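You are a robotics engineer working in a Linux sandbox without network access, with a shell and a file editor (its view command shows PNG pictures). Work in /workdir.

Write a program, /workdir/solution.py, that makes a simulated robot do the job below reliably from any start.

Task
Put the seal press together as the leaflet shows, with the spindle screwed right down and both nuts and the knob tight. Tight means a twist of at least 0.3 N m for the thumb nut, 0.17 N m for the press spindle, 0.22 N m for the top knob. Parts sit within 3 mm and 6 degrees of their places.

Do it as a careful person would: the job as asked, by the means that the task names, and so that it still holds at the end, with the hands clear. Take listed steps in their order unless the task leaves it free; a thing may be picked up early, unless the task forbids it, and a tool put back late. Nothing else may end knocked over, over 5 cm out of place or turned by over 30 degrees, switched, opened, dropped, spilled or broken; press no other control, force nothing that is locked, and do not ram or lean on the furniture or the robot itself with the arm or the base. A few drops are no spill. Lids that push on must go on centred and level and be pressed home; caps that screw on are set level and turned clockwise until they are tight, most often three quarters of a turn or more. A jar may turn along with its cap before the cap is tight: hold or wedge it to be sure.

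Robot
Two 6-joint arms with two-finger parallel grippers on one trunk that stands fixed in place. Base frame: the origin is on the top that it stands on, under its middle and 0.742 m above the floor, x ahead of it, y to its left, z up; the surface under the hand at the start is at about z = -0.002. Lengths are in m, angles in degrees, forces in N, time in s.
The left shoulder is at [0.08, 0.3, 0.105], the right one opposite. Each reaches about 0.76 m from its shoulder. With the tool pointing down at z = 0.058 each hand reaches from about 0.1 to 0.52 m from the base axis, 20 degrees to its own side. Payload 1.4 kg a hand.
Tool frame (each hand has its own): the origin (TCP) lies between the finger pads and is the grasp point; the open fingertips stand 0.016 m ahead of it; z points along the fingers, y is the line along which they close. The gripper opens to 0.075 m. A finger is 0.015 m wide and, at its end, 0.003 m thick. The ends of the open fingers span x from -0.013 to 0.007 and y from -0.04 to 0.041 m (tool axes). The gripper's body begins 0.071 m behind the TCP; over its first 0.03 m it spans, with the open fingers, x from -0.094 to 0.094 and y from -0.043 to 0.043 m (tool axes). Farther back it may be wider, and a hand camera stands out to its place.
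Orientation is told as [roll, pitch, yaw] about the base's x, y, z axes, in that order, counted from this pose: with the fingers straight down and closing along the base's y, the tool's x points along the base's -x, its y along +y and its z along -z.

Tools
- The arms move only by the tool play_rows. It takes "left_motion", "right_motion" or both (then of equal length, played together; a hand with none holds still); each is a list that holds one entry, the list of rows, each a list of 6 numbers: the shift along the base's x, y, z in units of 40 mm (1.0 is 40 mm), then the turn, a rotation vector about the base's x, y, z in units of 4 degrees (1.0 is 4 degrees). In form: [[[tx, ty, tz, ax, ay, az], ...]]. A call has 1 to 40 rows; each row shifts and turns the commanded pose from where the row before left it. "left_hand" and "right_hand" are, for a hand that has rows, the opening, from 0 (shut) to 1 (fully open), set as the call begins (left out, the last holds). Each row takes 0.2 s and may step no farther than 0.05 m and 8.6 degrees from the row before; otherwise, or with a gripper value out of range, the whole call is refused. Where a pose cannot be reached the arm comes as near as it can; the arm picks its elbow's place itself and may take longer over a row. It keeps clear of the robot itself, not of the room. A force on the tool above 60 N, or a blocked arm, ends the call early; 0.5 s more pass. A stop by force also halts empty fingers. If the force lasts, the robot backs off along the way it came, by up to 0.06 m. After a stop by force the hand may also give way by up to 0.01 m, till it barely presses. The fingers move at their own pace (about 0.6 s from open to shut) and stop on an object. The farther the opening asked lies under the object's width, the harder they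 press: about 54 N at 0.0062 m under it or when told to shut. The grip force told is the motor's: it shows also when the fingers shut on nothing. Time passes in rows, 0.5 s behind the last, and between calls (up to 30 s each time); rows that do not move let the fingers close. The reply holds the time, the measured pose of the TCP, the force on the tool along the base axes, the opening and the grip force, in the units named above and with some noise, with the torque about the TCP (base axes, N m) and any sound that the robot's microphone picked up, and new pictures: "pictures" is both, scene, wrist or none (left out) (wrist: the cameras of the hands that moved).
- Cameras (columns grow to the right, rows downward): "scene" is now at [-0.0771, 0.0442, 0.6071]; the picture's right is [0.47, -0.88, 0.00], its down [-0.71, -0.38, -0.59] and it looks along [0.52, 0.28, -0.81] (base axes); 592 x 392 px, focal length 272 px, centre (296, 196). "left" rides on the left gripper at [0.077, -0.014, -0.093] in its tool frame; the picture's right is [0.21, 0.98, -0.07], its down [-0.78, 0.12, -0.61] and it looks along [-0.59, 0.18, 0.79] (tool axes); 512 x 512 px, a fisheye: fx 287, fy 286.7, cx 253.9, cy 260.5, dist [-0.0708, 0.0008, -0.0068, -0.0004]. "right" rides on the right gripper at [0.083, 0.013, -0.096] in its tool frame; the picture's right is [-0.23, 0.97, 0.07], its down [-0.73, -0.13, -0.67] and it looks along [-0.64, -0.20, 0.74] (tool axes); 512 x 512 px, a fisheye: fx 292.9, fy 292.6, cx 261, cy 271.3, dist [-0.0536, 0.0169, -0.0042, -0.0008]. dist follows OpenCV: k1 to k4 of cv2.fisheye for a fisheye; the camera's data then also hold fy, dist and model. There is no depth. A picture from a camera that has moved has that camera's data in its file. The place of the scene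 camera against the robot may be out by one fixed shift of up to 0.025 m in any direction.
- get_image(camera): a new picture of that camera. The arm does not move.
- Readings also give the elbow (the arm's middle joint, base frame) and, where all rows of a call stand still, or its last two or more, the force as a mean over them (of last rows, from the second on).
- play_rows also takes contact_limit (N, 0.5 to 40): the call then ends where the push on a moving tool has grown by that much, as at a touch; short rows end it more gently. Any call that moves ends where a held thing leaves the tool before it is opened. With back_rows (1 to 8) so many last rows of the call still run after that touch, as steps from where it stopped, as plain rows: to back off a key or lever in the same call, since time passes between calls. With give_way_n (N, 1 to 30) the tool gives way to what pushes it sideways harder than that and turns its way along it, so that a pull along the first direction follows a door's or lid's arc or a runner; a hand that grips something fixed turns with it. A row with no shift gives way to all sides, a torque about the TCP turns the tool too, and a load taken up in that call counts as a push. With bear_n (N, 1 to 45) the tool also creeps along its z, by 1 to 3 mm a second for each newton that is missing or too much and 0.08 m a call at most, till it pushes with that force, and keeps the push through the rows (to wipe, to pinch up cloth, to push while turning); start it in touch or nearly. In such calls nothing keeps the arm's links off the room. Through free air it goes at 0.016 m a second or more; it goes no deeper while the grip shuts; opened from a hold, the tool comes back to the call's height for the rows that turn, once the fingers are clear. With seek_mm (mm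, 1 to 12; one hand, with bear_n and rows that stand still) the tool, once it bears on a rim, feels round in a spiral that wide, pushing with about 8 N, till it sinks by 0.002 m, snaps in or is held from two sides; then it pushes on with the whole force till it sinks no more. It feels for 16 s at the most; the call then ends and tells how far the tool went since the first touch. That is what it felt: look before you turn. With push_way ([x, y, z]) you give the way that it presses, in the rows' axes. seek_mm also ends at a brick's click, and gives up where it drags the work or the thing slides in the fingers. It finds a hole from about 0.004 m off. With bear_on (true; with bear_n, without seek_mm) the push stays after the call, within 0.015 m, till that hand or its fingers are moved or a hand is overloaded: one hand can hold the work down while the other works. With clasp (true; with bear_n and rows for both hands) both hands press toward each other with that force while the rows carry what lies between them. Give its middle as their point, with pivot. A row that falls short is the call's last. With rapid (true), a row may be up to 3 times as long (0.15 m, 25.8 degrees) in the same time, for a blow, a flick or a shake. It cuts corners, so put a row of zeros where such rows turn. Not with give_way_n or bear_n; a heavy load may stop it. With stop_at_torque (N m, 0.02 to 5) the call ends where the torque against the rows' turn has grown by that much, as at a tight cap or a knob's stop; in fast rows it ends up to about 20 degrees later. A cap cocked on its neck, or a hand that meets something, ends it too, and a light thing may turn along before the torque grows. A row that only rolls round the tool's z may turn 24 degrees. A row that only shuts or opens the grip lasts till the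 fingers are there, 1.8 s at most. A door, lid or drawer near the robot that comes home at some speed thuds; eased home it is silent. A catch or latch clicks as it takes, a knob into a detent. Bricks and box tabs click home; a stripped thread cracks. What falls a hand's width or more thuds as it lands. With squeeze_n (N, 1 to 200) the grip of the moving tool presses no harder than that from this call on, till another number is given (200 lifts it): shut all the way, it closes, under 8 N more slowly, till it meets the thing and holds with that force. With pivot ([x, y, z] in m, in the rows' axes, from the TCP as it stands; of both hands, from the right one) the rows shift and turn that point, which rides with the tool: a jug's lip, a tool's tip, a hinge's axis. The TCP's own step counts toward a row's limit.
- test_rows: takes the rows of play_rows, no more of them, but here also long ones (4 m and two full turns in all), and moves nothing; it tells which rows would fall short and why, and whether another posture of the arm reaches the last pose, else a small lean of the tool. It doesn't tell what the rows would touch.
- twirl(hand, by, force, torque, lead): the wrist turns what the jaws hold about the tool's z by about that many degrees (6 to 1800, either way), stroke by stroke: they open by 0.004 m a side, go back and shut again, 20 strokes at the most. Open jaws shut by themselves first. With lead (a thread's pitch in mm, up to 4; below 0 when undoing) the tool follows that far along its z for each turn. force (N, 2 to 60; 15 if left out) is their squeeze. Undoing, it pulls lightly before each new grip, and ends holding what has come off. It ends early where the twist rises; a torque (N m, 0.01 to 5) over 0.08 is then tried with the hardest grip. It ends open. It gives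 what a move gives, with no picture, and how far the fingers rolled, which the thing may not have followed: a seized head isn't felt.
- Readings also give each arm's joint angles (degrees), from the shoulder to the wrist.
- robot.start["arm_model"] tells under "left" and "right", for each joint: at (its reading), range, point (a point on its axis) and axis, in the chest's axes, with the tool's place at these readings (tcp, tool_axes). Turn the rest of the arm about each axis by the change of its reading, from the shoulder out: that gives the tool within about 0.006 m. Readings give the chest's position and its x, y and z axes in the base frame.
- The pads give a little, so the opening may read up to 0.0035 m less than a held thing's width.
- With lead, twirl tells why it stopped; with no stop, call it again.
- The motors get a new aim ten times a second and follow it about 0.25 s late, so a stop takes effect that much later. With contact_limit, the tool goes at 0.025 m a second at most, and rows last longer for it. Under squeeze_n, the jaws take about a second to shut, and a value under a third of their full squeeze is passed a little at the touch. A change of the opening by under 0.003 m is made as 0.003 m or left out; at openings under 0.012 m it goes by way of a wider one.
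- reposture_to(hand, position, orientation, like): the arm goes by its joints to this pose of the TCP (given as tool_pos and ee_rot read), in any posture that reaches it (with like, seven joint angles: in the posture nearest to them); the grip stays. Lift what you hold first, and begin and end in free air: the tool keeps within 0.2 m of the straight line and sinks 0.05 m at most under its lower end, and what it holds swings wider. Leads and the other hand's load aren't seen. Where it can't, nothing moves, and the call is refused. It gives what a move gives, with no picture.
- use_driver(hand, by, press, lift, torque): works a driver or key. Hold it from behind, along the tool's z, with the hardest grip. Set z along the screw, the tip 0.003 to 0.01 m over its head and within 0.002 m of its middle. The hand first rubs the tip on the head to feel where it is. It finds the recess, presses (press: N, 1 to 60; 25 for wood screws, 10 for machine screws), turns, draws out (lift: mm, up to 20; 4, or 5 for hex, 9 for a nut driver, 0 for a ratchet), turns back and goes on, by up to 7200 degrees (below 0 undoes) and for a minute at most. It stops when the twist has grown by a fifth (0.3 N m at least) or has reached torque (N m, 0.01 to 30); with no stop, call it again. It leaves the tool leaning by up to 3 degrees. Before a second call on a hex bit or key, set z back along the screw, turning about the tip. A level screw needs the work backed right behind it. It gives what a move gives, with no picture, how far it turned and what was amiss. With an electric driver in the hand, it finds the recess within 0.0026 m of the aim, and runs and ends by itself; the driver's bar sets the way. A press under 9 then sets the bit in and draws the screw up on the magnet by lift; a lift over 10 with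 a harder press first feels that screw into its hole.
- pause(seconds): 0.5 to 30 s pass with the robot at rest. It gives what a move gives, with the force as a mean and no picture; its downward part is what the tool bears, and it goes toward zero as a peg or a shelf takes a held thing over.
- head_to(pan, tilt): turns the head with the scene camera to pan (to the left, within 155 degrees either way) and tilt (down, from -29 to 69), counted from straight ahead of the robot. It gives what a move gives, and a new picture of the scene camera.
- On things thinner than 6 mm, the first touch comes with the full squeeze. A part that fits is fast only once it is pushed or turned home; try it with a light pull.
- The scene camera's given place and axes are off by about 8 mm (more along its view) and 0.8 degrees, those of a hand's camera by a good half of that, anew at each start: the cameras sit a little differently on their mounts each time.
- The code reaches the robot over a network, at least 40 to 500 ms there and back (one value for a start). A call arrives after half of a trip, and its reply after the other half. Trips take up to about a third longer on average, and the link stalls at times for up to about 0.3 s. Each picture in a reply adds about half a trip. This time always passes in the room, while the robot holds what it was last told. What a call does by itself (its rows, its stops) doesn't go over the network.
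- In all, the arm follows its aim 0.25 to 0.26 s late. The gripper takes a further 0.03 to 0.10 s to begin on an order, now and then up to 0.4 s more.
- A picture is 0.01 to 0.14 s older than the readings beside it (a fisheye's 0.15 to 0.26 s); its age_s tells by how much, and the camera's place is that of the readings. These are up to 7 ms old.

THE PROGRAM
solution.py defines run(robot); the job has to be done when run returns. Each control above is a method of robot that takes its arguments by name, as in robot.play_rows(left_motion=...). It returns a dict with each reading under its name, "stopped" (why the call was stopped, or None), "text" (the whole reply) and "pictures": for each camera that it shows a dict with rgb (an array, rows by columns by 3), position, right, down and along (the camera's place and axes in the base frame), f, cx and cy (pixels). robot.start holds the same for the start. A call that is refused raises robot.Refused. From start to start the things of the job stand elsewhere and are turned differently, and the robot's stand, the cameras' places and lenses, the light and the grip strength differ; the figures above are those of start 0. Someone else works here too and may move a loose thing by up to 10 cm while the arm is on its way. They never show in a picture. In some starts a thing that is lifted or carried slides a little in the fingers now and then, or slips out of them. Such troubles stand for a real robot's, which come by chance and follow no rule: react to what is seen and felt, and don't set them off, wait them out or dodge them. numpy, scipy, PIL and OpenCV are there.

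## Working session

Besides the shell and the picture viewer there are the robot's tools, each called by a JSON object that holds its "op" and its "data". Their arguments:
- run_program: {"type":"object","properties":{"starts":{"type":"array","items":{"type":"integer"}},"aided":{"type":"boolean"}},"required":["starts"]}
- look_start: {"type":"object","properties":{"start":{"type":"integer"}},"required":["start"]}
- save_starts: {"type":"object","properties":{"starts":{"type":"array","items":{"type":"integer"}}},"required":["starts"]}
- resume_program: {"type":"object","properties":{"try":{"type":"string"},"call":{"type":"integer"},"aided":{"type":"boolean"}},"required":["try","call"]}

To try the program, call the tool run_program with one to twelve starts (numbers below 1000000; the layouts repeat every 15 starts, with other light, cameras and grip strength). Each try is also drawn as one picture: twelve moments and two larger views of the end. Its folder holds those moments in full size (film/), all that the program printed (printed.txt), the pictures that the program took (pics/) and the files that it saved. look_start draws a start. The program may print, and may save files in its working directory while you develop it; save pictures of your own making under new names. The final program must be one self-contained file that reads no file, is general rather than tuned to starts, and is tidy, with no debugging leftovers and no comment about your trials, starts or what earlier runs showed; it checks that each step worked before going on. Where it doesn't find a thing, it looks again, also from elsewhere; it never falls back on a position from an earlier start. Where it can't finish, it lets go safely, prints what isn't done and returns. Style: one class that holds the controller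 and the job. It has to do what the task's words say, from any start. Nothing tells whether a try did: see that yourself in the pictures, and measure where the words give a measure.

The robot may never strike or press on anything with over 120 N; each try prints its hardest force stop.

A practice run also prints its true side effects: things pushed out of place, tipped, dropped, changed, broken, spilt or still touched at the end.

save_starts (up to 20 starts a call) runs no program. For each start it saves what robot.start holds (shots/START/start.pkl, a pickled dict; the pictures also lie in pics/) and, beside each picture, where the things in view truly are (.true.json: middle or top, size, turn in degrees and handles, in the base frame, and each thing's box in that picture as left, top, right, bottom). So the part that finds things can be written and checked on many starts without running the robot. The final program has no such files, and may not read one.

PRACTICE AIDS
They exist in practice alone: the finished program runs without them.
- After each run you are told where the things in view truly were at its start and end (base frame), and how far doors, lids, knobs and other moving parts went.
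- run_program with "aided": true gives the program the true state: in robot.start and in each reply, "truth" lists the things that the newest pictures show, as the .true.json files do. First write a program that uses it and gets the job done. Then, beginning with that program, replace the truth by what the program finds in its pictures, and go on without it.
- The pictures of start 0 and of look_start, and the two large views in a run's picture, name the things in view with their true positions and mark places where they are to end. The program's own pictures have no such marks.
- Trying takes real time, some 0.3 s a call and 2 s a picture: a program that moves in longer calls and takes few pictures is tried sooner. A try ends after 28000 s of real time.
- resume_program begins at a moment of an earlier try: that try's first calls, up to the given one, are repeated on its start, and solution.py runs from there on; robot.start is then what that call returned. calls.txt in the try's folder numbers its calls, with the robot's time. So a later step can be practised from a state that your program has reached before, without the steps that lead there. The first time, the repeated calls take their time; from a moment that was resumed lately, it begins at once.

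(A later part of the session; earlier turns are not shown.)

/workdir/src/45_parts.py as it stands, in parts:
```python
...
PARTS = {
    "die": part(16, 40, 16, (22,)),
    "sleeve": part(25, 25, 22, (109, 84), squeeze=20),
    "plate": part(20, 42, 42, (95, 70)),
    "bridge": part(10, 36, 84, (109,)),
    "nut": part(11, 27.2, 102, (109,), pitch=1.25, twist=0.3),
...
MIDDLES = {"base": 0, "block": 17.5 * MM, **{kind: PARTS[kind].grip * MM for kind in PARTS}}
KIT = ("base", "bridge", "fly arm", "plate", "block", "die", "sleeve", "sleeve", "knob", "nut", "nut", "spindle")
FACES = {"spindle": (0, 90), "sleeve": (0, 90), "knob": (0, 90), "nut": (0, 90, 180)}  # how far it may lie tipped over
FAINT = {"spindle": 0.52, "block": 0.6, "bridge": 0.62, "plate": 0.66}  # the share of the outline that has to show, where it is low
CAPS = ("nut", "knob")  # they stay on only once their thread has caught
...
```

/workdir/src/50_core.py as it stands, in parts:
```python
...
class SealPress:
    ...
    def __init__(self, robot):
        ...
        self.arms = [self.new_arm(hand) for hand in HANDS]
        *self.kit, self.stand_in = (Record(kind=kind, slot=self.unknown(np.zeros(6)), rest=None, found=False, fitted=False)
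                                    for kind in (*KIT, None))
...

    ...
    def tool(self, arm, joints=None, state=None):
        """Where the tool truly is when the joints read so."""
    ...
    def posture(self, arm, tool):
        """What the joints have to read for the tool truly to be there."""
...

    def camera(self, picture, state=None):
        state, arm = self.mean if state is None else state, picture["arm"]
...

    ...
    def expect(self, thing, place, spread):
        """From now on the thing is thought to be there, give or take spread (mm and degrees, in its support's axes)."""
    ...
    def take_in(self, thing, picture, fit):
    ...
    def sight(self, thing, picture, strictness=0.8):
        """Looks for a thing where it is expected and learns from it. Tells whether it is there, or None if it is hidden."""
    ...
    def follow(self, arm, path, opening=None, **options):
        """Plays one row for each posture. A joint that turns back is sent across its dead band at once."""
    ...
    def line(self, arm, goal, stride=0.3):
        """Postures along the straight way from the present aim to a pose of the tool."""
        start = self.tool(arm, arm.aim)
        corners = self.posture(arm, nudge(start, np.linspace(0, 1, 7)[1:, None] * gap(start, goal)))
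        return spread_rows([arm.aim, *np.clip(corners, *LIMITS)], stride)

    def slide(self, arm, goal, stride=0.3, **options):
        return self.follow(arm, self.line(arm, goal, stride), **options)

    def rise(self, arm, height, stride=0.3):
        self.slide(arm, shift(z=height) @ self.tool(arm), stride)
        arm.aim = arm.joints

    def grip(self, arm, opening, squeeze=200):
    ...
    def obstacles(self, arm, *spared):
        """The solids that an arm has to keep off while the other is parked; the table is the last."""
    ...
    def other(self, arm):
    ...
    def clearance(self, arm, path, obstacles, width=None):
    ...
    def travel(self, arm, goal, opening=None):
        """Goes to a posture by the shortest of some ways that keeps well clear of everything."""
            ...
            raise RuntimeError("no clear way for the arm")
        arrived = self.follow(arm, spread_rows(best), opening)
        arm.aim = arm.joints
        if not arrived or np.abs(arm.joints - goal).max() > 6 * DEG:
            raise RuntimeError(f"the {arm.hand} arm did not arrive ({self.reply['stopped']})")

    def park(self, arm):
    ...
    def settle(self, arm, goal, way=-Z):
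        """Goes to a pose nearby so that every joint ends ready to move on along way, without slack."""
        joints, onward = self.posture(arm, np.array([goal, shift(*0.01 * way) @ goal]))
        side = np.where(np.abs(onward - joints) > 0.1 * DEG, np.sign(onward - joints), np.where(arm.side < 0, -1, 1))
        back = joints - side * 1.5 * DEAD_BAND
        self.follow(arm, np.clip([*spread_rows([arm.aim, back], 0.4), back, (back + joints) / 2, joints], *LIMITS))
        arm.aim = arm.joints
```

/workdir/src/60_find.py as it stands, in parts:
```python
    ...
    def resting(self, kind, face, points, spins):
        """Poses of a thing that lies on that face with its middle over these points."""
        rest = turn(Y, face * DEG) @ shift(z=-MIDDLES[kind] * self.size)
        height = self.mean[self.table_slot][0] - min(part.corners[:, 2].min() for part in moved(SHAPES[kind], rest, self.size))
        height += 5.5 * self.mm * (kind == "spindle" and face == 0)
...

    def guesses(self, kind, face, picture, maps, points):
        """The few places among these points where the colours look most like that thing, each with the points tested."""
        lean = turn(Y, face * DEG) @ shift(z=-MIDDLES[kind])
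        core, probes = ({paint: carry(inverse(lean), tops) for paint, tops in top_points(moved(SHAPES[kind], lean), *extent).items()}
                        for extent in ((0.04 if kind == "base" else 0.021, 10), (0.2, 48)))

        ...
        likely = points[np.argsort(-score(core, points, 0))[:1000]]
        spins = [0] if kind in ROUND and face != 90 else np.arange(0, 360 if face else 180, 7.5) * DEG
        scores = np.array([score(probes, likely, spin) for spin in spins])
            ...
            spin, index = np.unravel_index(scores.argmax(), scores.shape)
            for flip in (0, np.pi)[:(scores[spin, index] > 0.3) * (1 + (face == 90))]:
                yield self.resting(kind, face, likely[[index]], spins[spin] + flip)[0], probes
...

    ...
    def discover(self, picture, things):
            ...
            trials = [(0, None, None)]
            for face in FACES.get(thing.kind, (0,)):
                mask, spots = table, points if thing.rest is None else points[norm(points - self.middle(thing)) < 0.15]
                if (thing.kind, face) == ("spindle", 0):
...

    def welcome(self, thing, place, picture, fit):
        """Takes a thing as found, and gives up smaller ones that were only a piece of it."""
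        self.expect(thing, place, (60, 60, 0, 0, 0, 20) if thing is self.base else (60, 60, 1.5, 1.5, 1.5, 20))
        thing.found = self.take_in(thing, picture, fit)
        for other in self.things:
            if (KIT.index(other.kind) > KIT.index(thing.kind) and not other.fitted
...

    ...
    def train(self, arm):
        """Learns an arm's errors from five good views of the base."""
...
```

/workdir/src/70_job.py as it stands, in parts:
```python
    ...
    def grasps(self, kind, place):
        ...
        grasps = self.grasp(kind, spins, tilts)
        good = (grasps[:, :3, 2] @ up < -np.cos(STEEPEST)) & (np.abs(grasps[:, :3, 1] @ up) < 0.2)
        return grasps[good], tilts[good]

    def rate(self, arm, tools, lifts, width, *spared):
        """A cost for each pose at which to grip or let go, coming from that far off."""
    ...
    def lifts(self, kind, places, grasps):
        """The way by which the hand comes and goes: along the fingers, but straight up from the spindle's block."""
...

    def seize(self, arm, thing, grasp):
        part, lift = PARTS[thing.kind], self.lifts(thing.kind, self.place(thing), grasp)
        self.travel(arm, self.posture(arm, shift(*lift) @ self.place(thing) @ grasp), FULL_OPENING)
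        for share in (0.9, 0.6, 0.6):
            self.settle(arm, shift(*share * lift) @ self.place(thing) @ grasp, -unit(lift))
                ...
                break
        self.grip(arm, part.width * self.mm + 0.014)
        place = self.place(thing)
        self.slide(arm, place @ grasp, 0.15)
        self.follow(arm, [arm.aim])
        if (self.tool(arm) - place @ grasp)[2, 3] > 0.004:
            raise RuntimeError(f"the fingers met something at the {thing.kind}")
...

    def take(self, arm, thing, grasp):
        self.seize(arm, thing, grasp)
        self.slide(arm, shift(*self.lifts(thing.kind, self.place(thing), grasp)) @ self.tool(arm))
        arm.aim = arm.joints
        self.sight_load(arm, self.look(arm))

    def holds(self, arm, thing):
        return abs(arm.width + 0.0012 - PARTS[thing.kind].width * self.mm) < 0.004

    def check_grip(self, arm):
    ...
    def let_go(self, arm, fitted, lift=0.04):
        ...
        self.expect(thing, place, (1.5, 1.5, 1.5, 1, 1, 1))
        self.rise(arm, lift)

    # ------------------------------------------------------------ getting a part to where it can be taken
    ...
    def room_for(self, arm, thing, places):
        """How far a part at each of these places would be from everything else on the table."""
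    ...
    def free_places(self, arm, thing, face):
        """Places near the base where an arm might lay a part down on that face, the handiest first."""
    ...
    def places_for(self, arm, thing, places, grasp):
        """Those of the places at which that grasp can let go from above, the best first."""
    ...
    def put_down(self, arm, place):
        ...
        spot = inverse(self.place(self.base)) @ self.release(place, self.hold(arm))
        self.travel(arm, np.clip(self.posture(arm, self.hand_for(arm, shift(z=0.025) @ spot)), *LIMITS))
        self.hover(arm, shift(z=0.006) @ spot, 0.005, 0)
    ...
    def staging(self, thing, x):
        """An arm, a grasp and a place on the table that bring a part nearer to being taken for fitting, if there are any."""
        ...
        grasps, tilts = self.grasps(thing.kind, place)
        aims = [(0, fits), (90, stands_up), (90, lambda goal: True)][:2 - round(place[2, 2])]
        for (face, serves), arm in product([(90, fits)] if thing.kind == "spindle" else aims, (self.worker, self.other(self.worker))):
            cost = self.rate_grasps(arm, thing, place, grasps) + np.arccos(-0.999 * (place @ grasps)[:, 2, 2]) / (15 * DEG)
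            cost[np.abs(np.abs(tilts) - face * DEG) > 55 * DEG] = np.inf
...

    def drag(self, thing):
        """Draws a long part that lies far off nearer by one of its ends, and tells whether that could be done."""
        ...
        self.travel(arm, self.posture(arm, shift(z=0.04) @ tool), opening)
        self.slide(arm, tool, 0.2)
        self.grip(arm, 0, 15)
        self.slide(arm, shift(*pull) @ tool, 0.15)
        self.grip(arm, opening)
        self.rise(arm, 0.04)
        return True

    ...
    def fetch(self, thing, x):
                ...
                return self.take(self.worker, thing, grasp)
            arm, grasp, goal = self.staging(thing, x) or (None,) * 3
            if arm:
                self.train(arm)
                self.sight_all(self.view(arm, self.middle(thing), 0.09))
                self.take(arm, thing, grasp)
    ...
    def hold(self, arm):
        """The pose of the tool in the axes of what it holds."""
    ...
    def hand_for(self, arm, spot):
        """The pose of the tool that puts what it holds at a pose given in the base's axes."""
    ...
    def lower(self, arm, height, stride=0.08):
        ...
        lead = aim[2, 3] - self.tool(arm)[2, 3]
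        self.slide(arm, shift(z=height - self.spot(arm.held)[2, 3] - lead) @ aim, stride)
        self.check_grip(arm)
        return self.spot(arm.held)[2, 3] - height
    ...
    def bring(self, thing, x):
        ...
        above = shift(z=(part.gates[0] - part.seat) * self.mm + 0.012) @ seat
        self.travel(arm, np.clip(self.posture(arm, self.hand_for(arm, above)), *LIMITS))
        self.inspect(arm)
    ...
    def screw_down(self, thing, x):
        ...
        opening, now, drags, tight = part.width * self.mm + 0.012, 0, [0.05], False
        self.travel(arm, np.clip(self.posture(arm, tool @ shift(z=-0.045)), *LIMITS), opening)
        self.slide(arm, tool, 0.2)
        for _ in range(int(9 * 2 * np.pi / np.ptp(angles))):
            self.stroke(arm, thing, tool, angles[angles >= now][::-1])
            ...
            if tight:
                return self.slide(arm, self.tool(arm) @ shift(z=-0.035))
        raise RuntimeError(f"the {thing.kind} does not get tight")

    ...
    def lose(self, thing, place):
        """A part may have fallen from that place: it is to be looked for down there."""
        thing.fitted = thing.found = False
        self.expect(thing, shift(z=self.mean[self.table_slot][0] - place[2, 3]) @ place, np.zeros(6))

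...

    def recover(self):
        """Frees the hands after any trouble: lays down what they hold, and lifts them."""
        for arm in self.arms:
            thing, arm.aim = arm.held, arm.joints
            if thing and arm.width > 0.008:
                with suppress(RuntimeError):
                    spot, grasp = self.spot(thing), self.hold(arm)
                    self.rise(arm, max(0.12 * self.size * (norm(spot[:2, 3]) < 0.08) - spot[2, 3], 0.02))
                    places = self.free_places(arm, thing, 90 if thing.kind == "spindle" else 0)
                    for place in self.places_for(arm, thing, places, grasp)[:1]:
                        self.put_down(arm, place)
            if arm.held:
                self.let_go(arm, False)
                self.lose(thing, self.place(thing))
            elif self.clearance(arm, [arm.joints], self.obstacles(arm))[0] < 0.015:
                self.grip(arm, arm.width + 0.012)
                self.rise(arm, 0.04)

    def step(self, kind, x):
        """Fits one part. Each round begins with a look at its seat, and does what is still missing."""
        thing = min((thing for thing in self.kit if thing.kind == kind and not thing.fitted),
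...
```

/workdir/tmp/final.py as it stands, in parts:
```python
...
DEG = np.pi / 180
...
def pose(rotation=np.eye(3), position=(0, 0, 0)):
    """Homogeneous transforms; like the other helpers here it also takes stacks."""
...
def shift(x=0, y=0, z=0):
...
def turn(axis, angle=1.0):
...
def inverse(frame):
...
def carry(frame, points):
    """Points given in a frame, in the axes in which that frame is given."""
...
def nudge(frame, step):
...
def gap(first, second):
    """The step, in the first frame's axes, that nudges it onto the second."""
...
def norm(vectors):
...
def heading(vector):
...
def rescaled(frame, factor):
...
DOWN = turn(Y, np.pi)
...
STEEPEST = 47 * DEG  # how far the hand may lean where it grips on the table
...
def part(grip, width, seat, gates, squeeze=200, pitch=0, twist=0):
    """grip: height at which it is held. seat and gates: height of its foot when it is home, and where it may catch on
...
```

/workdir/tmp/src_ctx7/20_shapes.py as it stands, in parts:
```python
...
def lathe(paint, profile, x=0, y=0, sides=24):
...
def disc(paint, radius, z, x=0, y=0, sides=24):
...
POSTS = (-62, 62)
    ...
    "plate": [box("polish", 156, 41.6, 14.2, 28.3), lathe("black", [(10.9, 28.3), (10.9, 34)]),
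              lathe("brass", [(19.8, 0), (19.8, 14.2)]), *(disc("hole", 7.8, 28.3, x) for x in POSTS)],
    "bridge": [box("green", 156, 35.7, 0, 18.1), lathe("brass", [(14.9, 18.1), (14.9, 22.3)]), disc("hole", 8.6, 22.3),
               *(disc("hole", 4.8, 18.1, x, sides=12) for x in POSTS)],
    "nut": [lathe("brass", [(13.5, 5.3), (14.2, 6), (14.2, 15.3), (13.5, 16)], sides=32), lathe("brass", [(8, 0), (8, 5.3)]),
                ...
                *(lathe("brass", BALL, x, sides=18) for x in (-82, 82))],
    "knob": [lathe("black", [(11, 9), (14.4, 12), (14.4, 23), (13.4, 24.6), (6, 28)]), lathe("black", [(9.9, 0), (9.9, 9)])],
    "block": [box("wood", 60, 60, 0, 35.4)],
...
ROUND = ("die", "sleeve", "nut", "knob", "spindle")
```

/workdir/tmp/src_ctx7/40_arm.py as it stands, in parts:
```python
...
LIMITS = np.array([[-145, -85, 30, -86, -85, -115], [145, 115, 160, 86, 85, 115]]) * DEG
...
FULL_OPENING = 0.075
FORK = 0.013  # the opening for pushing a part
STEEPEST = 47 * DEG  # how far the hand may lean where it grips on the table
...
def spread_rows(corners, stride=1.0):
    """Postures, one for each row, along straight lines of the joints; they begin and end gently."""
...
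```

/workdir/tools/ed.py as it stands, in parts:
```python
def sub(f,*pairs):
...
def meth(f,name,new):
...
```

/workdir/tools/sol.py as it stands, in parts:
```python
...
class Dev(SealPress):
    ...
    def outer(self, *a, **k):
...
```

View /workdir/tmp/a.png

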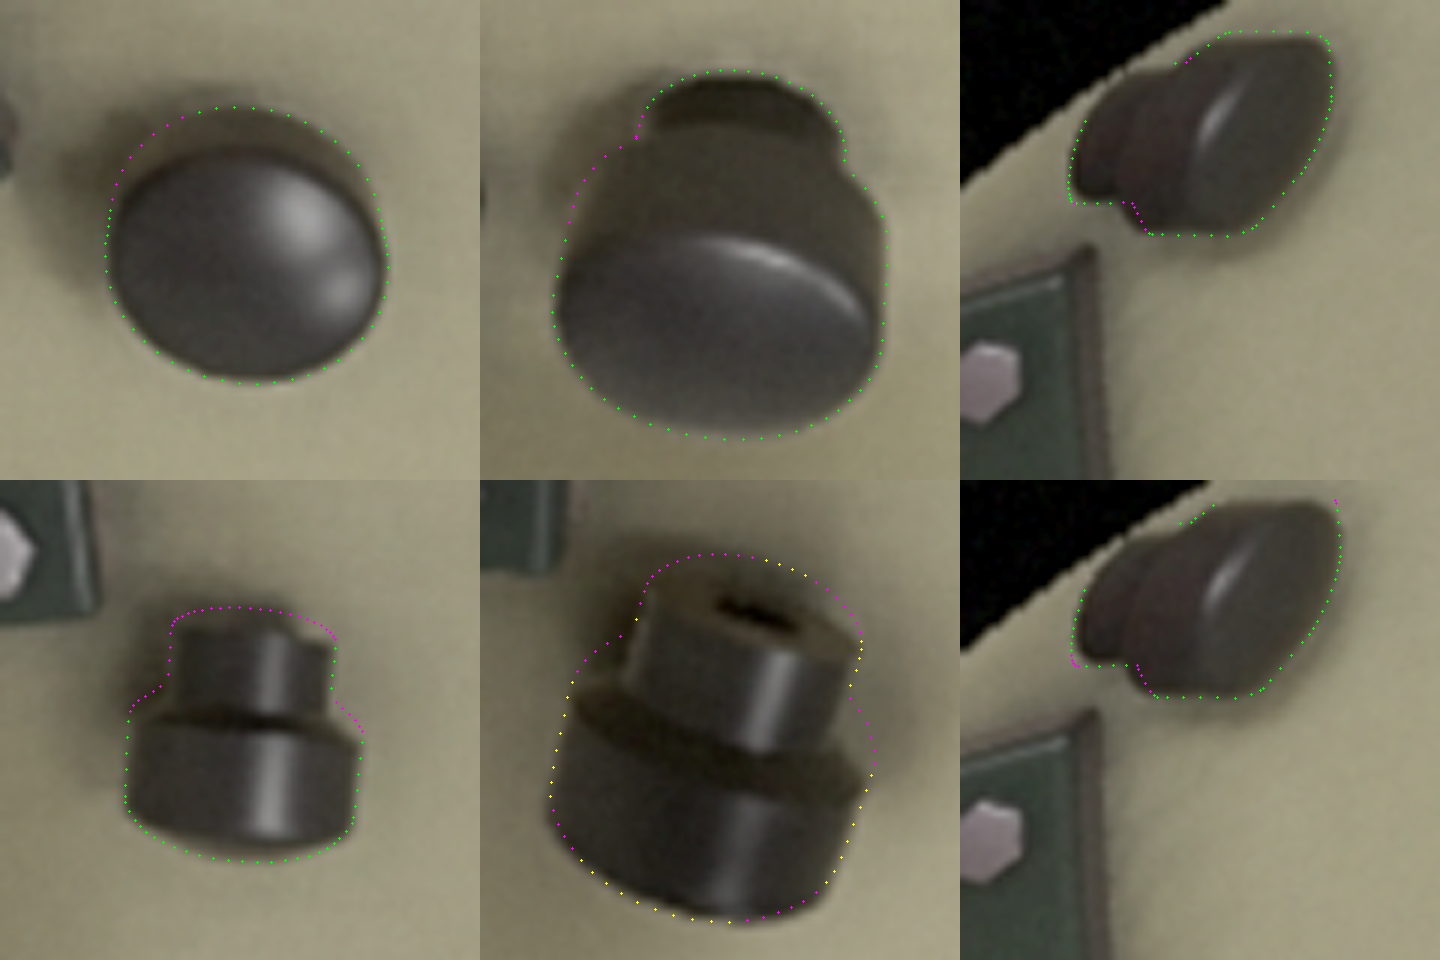

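```bash
cd /workdir && cp -r src tmp/src_ctx8 && cd tools && cat > e1.py <<'E'
from ed import *
sub('20_shapes.py','''[(11, 9), (14.4, 12), (14.4, 23), (13.4, 24.6), (6, 28)]), lathe("black", [(9.9, 0), (9.9, 9)])''',
 '''[(10, 10.6), (14.4, 11.8), (14.4, 23), (13.4, 24.6), (6, 28)]), lathe("black", [(9.8, 0), (9.8, 10.6)])''')
sub('40_arm.py','''FORK = 0.013''','''BLOCKED = 19  # a force that the joints' friction can't explain
FORK = 0.013''')
sub('50_core.py','''    def camera(self, picture, state=None):''','''    def nearest_posture(self, arm, tool):
        """The same within the joints' ranges: the tool leans, if it must, rather than miss its place."""
        leans = np.outer(np.arange(29) ** 2 * 0.04 * DEG, (1, -1)).ravel()
        axis = turn(Z, heading(tool[:3, 3] - arm.foot))[:3, 1]
        options = self.posture(arm, pose((turn(axis, leans) @ tool)[:, :3, :3], tool[:3, 3]))
        allowed = options.clip(*LIMITS)
        return allowed[(np.abs(allowed - options)[:, 1:4].sum(1) + 0.1 * np.abs(leans)).argmin()]

    def camera(self, picture, state=None):''',
'''        corners = self.posture(arm, nudge(start, np.linspace(0, 1, 7)[1:, None] * gap(start, goal)))
        return spread_rows([arm.aim, *np.clip(corners, *LIMITS)], stride)

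    def slide(self, arm, goal, stride=0.3, **options):
        return self.follow(arm, self.line(arm, goal, stride), **options)

    def rise(self, arm, height, stride=0.3):
        self.slide(arm, shift(z=height) @ self.tool(arm), stride)
        arm.aim = arm.joints
''','''        tools = nudge(start, np.linspace(0, 1, 7)[1:, None] * gap(start, goal))
        return spread_rows([arm.aim, *(self.nearest_posture(arm, tool) for tool in tools)], stride)

    def glide(self, arm, path, opening=None, rows=40):
        """Follows a path that ought to be free, so many rows at a time. If the hand meets something, it backs off."""
        path = np.vstack([arm.aim, path])
        for first in range(1, len(path), rows):
            stop = None if self.follow(arm, path[first:first + rows], opening) else self.reply["stopped"]
            if norm(self.reply[arm.hand + "_force"]) > BLOCKED:
                stop = "met something"
                self.follow(arm, spread_rows([arm.aim, path[max(norm(path - arm.joints).argmin() - 2, 0)]], 0.4))
            if stop:
                raise RuntimeError(f"the {arm.hand} arm {stop}")
        arm.aim = arm.joints

    def close_in(self, arm, goal):
        self.glide(arm, self.line(arm, goal, 0.13), rows=2)

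    def move_by(self, arm, way):
        self.glide(arm, self.line(arm, shift(*way) @ self.tool(arm)))
''',
'''        arrived = self.follow(arm, spread_rows(best), opening)
        arm.aim = arm.joints
        if not arrived or np.abs(arm.joints - goal).max() > 6 * DEG:
            raise RuntimeError(f"the {arm.hand} arm did not arrive ({self.reply['stopped']})")
''','''        self.glide(arm, spread_rows(best, 0.7 if arm.held else 1), opening)
        if np.abs(arm.joints - goal).max() > 4 * DEG:
            self.glide(arm, spread_rows([arm.aim, goal], 0.4))
''',
'''        joints, onward = self.posture(arm, np.array([goal, shift(*0.01 * way) @ goal]))
''','''        behind = 0.8 * min(way @ (self.tool(arm) - goal)[:3, 3], 0)
        abreast, joints, onward = (self.nearest_posture(arm, shift(*along * way) @ goal) for along in (behind, 0, 0.01))
''',
'''        self.follow(arm, np.clip([*spread_rows([arm.aim, back], 0.4), back, (back + joints) / 2, joints], *LIMITS))
        arm.aim = arm.joints
''','''        corners = [arm.aim, abreast, back] if behind < -0.008 else [arm.aim, back]
        self.glide(arm, np.clip([*spread_rows(corners, 0.2), back, (back + joints) / 2, joints], *LIMITS))
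''')
sub('70_job.py',
'''        self.travel(arm, self.posture(arm, shift(*lift) @ self.place(thing) @ grasp), FULL_OPENING)
''','''        self.travel(arm, self.nearest_posture(arm, shift(*lift) @ self.place(thing) @ grasp), part.width * self.mm + 0.014)
''',
'''        self.grip(arm, part.width * self.mm + 0.014)
        place = self.place(thing)
        self.slide(arm, place @ grasp, 0.15)
        self.follow(arm, [arm.aim])
        if (self.tool(arm) - place @ grasp)[2, 3] > 0.004:''','''        place = self.place(thing)
        self.close_in(arm, place @ grasp)
        if (self.tool(arm) - place @ grasp)[2, 3] > 0.005:''',
'''        self.slide(arm, shift(*self.lifts(thing.kind, self.place(thing), grasp)) @ self.tool(arm))
        arm.aim = arm.joints
''','''        self.move_by(arm, self.lifts(thing.kind, self.place(thing), grasp))
''',
'''        self.rise(arm, lift)
''','''        self.move_by(arm, lift * Z)
''',
'''np.clip(self.posture(arm, self.hand_for(arm, shift(z=0.025) @ spot)), *LIMITS)''','''self.nearest_posture(arm, self.hand_for(arm, shift(z=0.025) @ spot))''',
'''        self.slide(arm, tool, 0.2)
        self.grip(arm, 0, 15)
        self.slide(arm, shift(*pull) @ tool, 0.15)
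        self.grip(arm, opening)
        self.rise(arm, 0.04)
''','''        self.close_in(arm, tool)
        self.grip(arm, 0, 15)
        self.close_in(arm, shift(*pull) @ tool)
        self.grip(arm, opening)
        self.move_by(arm, 0.04 * Z)
''',
'''                    self.slide(arm, tool, 0.2)
                    self.slide(arm, shift(*push) @ tool, 0.15)
                    return self.rise(arm, 0.045)
''','''                    self.close_in(arm, tool)
                    self.close_in(arm, shift(*push) @ tool)
                    return self.move_by(arm, 0.045 * Z)
''',
'''        self.slide(arm, shift(z=height - self.spot(arm.held)[2, 3] - lead) @ aim, stride)
''','''        self.follow(arm, self.line(arm, shift(z=height - self.spot(arm.held)[2, 3] - lead) @ aim, stride))
''',
'''np.clip(self.posture(arm, self.hand_for(arm, above)), *LIMITS)''','''self.nearest_posture(arm, self.hand_for(arm, above))''',
'''        self.travel(arm, np.clip(self.posture(arm, tool @ shift(z=-0.045)), *LIMITS), opening)
        self.slide(arm, tool, 0.2)
''','''        self.travel(arm, self.nearest_posture(arm, tool @ shift(z=-0.04)), opening)
        self.settle(arm, tool @ shift(z=-0.025), tool[:3, 2])
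        self.close_in(arm, tool)
''',
'''                return self.slide(arm, self.tool(arm) @ shift(z=-0.035))
''','''                return self.move_by(arm, -0.035 * self.tool(arm)[:3, 2])
''')
meth('70_job.py','recover','''
    def recover(self):
        """Frees the hands after any trouble: lays down what they hold, and lifts them."""
        for arm in self.arms:
            thing, arm.aim = arm.held, arm.joints
            if thing and arm.width > 0.008:
                with suppress(RuntimeError):
                    spot, grasp = self.spot(thing), self.hold(arm)
                    self.close_in(arm, shift(z=max(0.12 * self.size * (norm(spot[:2, 3]) < 0.08) - spot[2, 3], 0.02)) @ self.tool(arm))
                    places = self.free_places(arm, thing, 90 if thing.kind == "spindle" else 0)
                    for place in self.places_for(arm, thing, places, grasp)[:1]:
                        self.put_down(arm, place)
            if arm.held:
                place, arm.held = self.place(thing), None
                self.lose(thing, place)
            if thing and not thing.found or self.clearance(arm, [arm.joints], self.obstacles(arm))[0] < 0.015:
                with suppress(RuntimeError):
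                    self.grip(arm, arm.width + 0.012)
                    self.close_in(arm, shift(z=0.04) @ self.tool(arm))
''')
E
PYTHONPATH=. python3 e1.py && cd .. && ./build.sh && grep -n "self.slide\|self.rise" src/*.py; cat tools/mc.py | head -70
```

```text
# Monte-Carlo test of the fetch planner with ideal actions:  mc.py seed count [kinds]
from sol import *
import copy
class Done(Exception):pass
class Ideal(SealPress):
    def locate(s,t):pass
    def train(s,a):pass
    def sight_all(s,*a):pass
    def view(s,*a,**k):pass
    def take(s,arm,t,g):s.acts.append(f"take {arm.hand[0]} {np.arccos(-(s.place(t)@g)[2,2].clip(-1,1))/DEG:.0f}/{np.arccos(-g[2,2].clip(-1,1))/DEG:.0f}");s.t=t
    def put_down(s,arm,goal):s.expect(s.t,goal,np.ones(6));s.acts.append(f"put {(s.middle(s.t)[:2]/MM).round()}")
    def travel(s,*a):pass
    def rise(s,*a):pass
    def slide(s,arm,T,*a):s.sl.append(T)
    def grip(s,*a):pass
    def drag(s,t):
        s.sl=[]
        if super().drag(t):s.expect(t,shift(*(s.sl[1]-s.sl[0])[:3,3])@s.place(t),np.ones(6));s.acts.append('drag');return True
    def shoves(s,arm,t):
        for o in super().shoves(arm,t):s.o=o;yield o
    def shove(s,t):
        s.sl=[];super().shove(t);point,push=s.o;p=s.place(t)
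        end=0 if t.kind in ROUND or abs(unit(push)@p[:3,0])>.5 else round((point-s.middle(t))@p[:3,0]/.045)
        st=norm(push)/(1+abs(end));s.expect(t,shift(*st*unit(push))@p@turn(Z,st*end*(unit(push)@p[:3,1])/.045),np.ones(6))
        s.acts.append(f"shove {(push[:2]/MM).round()} e{end} tilt {np.arccos(-s.sl[0][2,2])/DEG:.0f} {'fork' if abs(s.sl[0][:3,1]@unit(push))<.4 else 'flat'}")
def state(f):
    j=Ideal.__new__(Ideal);j.__dict__.update(pickle.load(open(f,'rb'))[1]);j.acts=[];return j
def go(j,t,x,label):
    t0=time.process_time()
    m=j.middle(t);head=f"{label} {t.kind} face {np.arccos(j.place(t)[2,2].clip(-1,1))/DEG:.0f} at {(m[:2]/MM).round()} b {(carry(inverse(j.place(j.base)),m)[:2]/MM).round()} r {min(norm((m-a.foot)[:2]) for a in j.arms):.2f}"
    try:j.fetch(t,x);r='ok'
    except RuntimeError as e:r='FAIL '+str(e)
    print(r,head,'|',', '.join(j.acts),f'{time.process_time()-t0:.0f}s',flush=True)
def case(seed,kinds):
    R=np.random.default_rng(seed)
    kind=R.choice(kinds);f=R.choice(sorted(glob.glob(f'../runs/018_start*/mark_*_{kind.replace(" ","")}.pkl')));j=state(f)
    kind,x=STEPS[len(j.done)];t=[t for t in j.kit if t.kind==kind and not t.fitted][0]
    face=90 if kind=='spindle' else R.choice([0,0,*FACES.get(kind,(0,))])
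    while True:
        near=R.random()<.5
        p=carry(j.place(j.base),[R.uniform(-1,1)*(.16 if near else .45),R.uniform(-1,1)*(.09 if near else .21),0])
        P=j.resting(kind,face,p[None],R.uniform(0,7))[0]
        rim=np.vstack([q.points[::4] for q in SHAPES[kind]])*j.size
        if j.within(p[None],.69)[0] and p[0]>.06 and (np.abs(carry(inverse(j.place(j.base)),p)[:2])>[.12,.05]).any() and room_between(carry(P,rim)[None],0,j.obstacles(j.worker,t)[:-1])[0]>.001:break
    j.expect(t,P,np.ones(6));return j,t,x,f"#{seed} {f.split('/')[2][-2:]}"
if __name__=='__main__':
    if sys.argv[1].endswith('pkl'):
        for f in sys.argv[1:]:
            j=state(f);kind,x=STEPS[len(j.done)]
            for t in j.kit:
                if t.kind==kind and not t.fitted:j.acts=[];go(j,t,x,f[-30:])
    else:
        for seed in range(int(sys.argv[1]),int(sys.argv[1])+int(sys.argv[2])):go(*case(seed,sys.argv[3].split(',') if len(sys.argv)>3 and sys.argv[3] else list(PARTS)))
```

```bash
cd /workdir/tools && cat > e1.py <<'E'
from ed import *
sub('20_shapes.py','''*(disc("hole", 7.8, 28.3, x) for x in POSTS)]''','''*(disc("hole", 7.8, z, x) for x in POSTS for z in (14.2, 28.3))]''',
'''disc("hole", 8.6, 22.3),
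               *(disc("hole", 4.8, 18.1, x, sides=12) for x in POSTS)]''','''disc("hole", 8.6, 22.3),
               disc("hole", 8.6, 0), *(disc("hole", 4.8, z, x, sides=12) for x in POSTS for z in (0, 18.1))]''')
sub('45_parts.py','''FACES = {"spindle": (0, 90), "sleeve": (0, 90), "knob": (0, 90), "nut": (0, 90, 180)}  # how far it may lie tipped over
''','''FACES = {"spindle": (90, 0), "sleeve": (0, 90), "knob": (0, 68, 90, 180), "nut": (0, 90, 180), "die": (0, 90),
         "plate": (0, 90, 180), "bridge": (0, 90, 180), "fly arm": (0, 80)}  # how far it may lie tipped over
HEIGHTS = {"plate": 34, "bridge": 22.3, "fly arm": 10}  # of the long parts, at their middles
''')
sub('50_core.py','rest=None, found=False, fitted=False)','rest=None, found=False, fitted=False,\n                                           fallen=False)')
sub('60_find.py','''        rest = turn(Y, face * DEG) @ shift(z=-MIDDLES[kind] * self.size)
''','''        rest = rescaled(tipped(kind, face), self.size)
''','''        lean = turn(Y, face * DEG) @ shift(z=-MIDDLES[kind])
''','''        lean, on_side = tipped(kind, face), face % 180 > 0
''','''[0] if kind in ROUND and face != 90 else np.arange(0, 360 if face else 180, 7.5) * DEG''','''[0] if kind in ROUND and not on_side else np.arange(0, 180 * (1 + on_side), 7.5) * DEG''',
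'(1 + (face == 90))','(1 + on_side)',
'''            for face in FACES.get(thing.kind, (0,)):
''','''            for face in FACES[thing.kind] if thing.fallen or thing.kind in ROUND else (0,):
''',
'''        self.expect(thing, place, (60, 60, 0, 0, 0, 20) if thing is self.base else (60, 60, 1.5, 1.5, 1.5, 20))
        thing.found = self.take_in(thing, picture, fit)
''','''        for askew in [0] if thing is self.base else [1.5, 12][:1 + thing.fallen]:
            if not thing.found:
                self.expect(thing, place, (60, 60, askew, askew, askew, 20))
                thing.found = self.take_in(thing, picture, fit)
''')
open('../src/45_parts.py','a').write('''

def tipped(kind, face):
    """The pose of a thing, from its middle, that has tipped over that far. Long things roll about their length."""
    return turn(Y if kind in ROUND else X, face * DEG) @ shift(z=-MIDDLES[kind])
''')
sub('70_job.py','''        good = (grasps[:, :3, 2] @ up < -np.cos(STEEPEST)) & (np.abs(grasps[:, :3, 1] @ up) < 0.2)
''','''        if kind in HEIGHTS and abs(up[1]) > 0.7:
            grasps = shift(z=HEIGHTS[kind] / 2 * self.mm) @ turn(X, -np.sign(up[1]) * np.pi / 2) @ shift(z=0.005 - MIDDLES[kind]) @ grasps
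            tilts = np.full(len(tilts), np.pi / 2)
        good = (grasps[:, :3, 2] @ up < -np.cos(STEEPEST)) & (np.abs(grasps[:, :3, 1] @ up) < (0.2 if kind in ROUND else 0.72))
''','''    def seize(self, arm, thing, grasp):
        part, lift''','''    def reach_for(self, arm, thing, grasp):
        """Brings the open fingers round a part, by sight."""
        part, lift''',
'''        place = self.place(thing)
        self.close_in(arm, place @ grasp)
        if (self.tool(arm) - place @ grasp)[2, 3] > 0.005:
            raise RuntimeError(f"the fingers met something at the {thing.kind}")
        self.grip(arm, 0, part.squeeze)
        hold, planned = inverse(self.tool(arm)) @ place, inverse(grasp)
        pivot = Z * part.grip * self.mm
''','''        self.close_in(arm, self.place(thing) @ grasp)
        if (self.tool(arm) - self.place(thing) @ grasp)[2, 3] > 0.005:
            raise RuntimeError(f"the fingers met something at the {thing.kind}")

    def seize(self, arm, thing, grasp):
        self.reach_for(arm, thing, grasp)
        self.grip(arm, 0, PARTS[thing.kind].squeeze)
        hold, planned, pivot = inverse(self.tool(arm)) @ self.place(thing), inverse(grasp), carry(grasp, 0.008 * Z)
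''','''        return abs(arm.width + 0.0012 - PARTS[thing.kind].width * self.mm) < 0.004
''','''        on_edge = thing.kind in HEIGHTS and abs(self.tool(arm)[:3, 1] @ self.place(thing)[:3, 2]) > 0.7
        return abs(arm.width + 0.0012 - (HEIGHTS[thing.kind] if on_edge else PARTS[thing.kind].width) * self.mm) < 0.004
''',
'''        aims = [(0, fits), (90, stands_up), (90, lambda goal: True)][:2 - round(place[2, 2])]
        for (face, serves), arm in product([(90, fits)] if thing.kind == "spindle" else aims, (self.worker, self.other(self.worker))):
''','''        quarters = 1 - round(place[2, 2])
        aims = [(0, fits), (90, stands_up), (90, lambda goal: True)][:1 + quarters]
        if thing.kind == "spindle":
            aims = [(90, fits)]
        elif quarters and thing.kind not in ROUND:
            aims = [(FACES[thing.kind][min(quarters, len(FACES[thing.kind]) - 1)], lambda goal: self.turning(thing, goal))]
        for (face, serves), arm in product(aims, (self.worker, self.other(self.worker))):
''',
'''    def drag(self, thing):''','''    def turning(self, thing, place):
        """How the working arm can get a long part from its side or its back onto its foot, if there is room for it: poses
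        of the tool for a light grip, in which the part swivels, and then for a firm one."""
        arm, kind, options = self.worker, thing.kind, []
        if kind in ROUND or place[2, 2] > 0.5 or abs(place[2, 0]) > 0.12:
            return None
        if place[2, 2] > -0.5:  # tilted over its lower edge
            edge = shift(y=-np.sign(place[2, 1]) * PARTS[kind].width / 2 * self.mm)
            places = place @ edge @ turn(X, -np.sign(place[2, 1]) * np.linspace(0, 55 * DEG, 6)) @ inverse(edge)
            options = [(places[:1] @ grasp, places @ grasp, places) for grasp in self.grasps(kind, place)[0]]
        else:  # raised by one end, swung through and laid down end over end
            middle, arc = carry(place, Z * MIDDLES[kind] * self.size), np.linspace(0, np.pi / 2, 7)
            rest = self.mean[self.table_slot][0] + MIDDLES[kind] * self.size + 0.003 - middle[2]
            along, up = np.r_[66, 66, 78 - 144 * np.sin(arc)] * self.mm, np.r_[0, 0.125, rest + 0.148 * np.cos(arc)]
            for end, spin, lean in product((0, np.pi), (0, np.pi), np.arange(0, 56, 11)):
                frame = shift(*middle) @ turn(Z, heading(place[:, 0]) + end)
                leans = np.clip(np.r_[lean, lean, [lean - 55] * 7], -30 - 250 * up, 30 + 250 * up) * DEG
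                tools = frame @ shift(along, 0, up) @ turn(Y, leans) @ turn(Z, spin) @ DOWN @ shift(z=-0.008)
                places = frame @ shift(along, 0, up)[2:] @ turn(Y, np.minimum(np.pi / 2 - arc, 55 * DEG)) @ shift(0.066, 0, -MIDDLES[kind])
                options.append((tools[:2], tools[2:], places))
        costs = [self.rate(arm, tools, -0.035 * tools[:, :3, 2], PARTS[kind].width * self.mm, thing).max() + 3 * tools[0, 2, 2]
                 if self.room_for(arm, thing, places).min() > 0 else np.inf
                 for tools, places in ((np.vstack(option[:2]), option[2]) for option in options)]
        return options[np.argmin(costs)][:2] if np.isfinite(costs).any() else None

    def turn_over(self, thing, legs):
        arm = self.worker
        self.reach_for(arm, thing, inverse(self.place(thing)) @ legs[0][0])
        aside = shift(*(self.tool(arm) - legs[0][0])[:2, 3])
        for squeeze, tools in zip((6, 25), legs):
            self.grip(arm, 0, squeeze)
            self.glide(arm, spread_rows([arm.aim, *(self.nearest_posture(arm, tool) for tool in aside @ tools)], 0.3), rows=3)
        self.grip(arm, arm.width + 0.008)
        self.move_by(arm, -0.035 * self.tool(arm)[:3, 2])
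        self.lose(thing, self.place(thing))

    def drag(self, thing):''',
'''            arm, grasp, goal = self.staging(thing, x) or (None,) * 3
            if arm:
                self.train(arm)
''','''            if legs := self.turning(thing, self.place(thing)):
                self.turn_over(thing, legs)
            elif move := self.staging(thing, x):
                arm, grasp, goal = move
                self.train(arm)
''',
'''        thing.fitted = thing.found = False
''','''        thing.fitted, thing.found, thing.fallen = False, False, True
''',
'''                    places = self.free_places(arm, thing, 90 if thing.kind == "spindle" else 0)
                    for place in self.places_for(arm, thing, places, grasp)[:1]:
                        self.put_down(arm, place)
''','''                    for face in FACES[thing.kind]:
                        for place in self.places_for(arm, thing, self.free_places(arm, thing, face), grasp)[:1] if arm.held else ():
                            self.put_down(arm, place)
''')
E
PYTHONPATH=. python3 e1.py && cd .. && ./build.sh; cat runs/019_start42/calls.txt | sed -n 186,194p; ls runs/019_start42/mark* | head -8;  ls runs/019_start43/mark* | head -8; cat tools/dt.py
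```

```text
186 248.8 s play_rows
187 250.2 s play_rows
188 251.0 s play_rows
189 253.4 s play_rows
190 254.4 s play_rows
191 256.0 s play_rows
192 258.8 s play_rows
193 259.6 s play_rows
194 262.7 s play_rows
runs/019_start42/mark_0013_die.pkl
runs/019_start42/mark_0045_sleeve.pkl
runs/019_start42/mark_0096_sleeve.pkl
runs/019_start42/mark_0175_plate.pkl
runs/019_start42/mark_0191_recovered.pkl
runs/019_start42/mark_0228_recovered.pkl
runs/019_start42/mark_0266_recovered.pkl
runs/019_start42/mark_0304_recovered.pkl
runs/019_start43/mark_0013_die.pkl
runs/019_start43/mark_0045_sleeve.pkl
runs/019_start43/mark_0096_sleeve.pkl
runs/019_start43/mark_0101_recovered.pkl
runs/019_start43/mark_0155_plate.pkl
runs/019_start43/mark_0171_recovered.pkl
runs/019_start43/mark_0207_recovered.pkl
runs/019_start43/mark_0255_recovered.pkl
# detection regression: dt.py out part nparts runs...   (all candidates of each loose thing in view)
from rp import *
import rp
out,part,parts=sys.argv[1],int(sys.argv[2]),int(sys.argv[3])
class T(Dev):
    def say(self,*a):pass
    def judge(self,kind,picture,*a):
        m,place,fit=SealPress.judge(self,kind,picture,*a)
        if fit is not None and hasattr(fit,'colours'):
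            P=self.camera(picture)@rescaled(fit.frame,self.size)
            self.c.append(dict(m=m,face=round(np.arccos(place[2,2].clip(-1,1))/DEG),P=P,score=fit.score,col=fit.colours,shown=fit.shown,len=fit.length.sum(),d=norm(fit.frame[:3,3]),sup=fit.support.sum()))
        return m,place,fit
R=[]
runs=[r.split('/')[-1] for g in sys.argv[4:] for r in sorted(glob.glob('/workdir/runs/'+g))]
for run in runs[part::parts]:
    seen=set()
    for n in looks(run):
        try:j,p=at(run,n,T)
        except IndexError:continue
        if not p['arm'] or not j.reply.get('truth') or p['arm'].lessons<3:continue
        for i,t in enumerate(j.kit):
            if t.fitted or i==0 or t.kind not in os.environ.get('KINDS','nut knob sleeve spindle'):continue
            j,p=at(run,n,T);t=j.kit[i]
            if t.rest is None:continue
            TT=[x for x in j.reply['truth'] if NAMES.get(x['name'])==t.kind and norm(j.middle(t)-x['centre'])<(0.02 if t.found else .14) and x['centre'][2]<.06]
            if not TT:continue
            x=TT[0];c=np.array(x['centre']);q=carry(inverse(j.camera(p)),c)
            key=(i,*(q*50).round())
            if norm(q)>.3 or key in seen:continue
            seen.add(key)
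            u,v=project(p,q).astype(int)
            if not(0<=u<512 and 0<=v<512 and p['free'][v,u]):continue
            t.found=False;j.c=[];SealPress.discover(j,p,[t])
            R.append(dict(run=run,n=n,kind=t.kind,truth=x,c=j.c,uv=(u,v),k=j.size,d=norm(q)))
pickle.dump(R,open(f'/workdir/tmp/{out}{part}.pkl','wb'))
```

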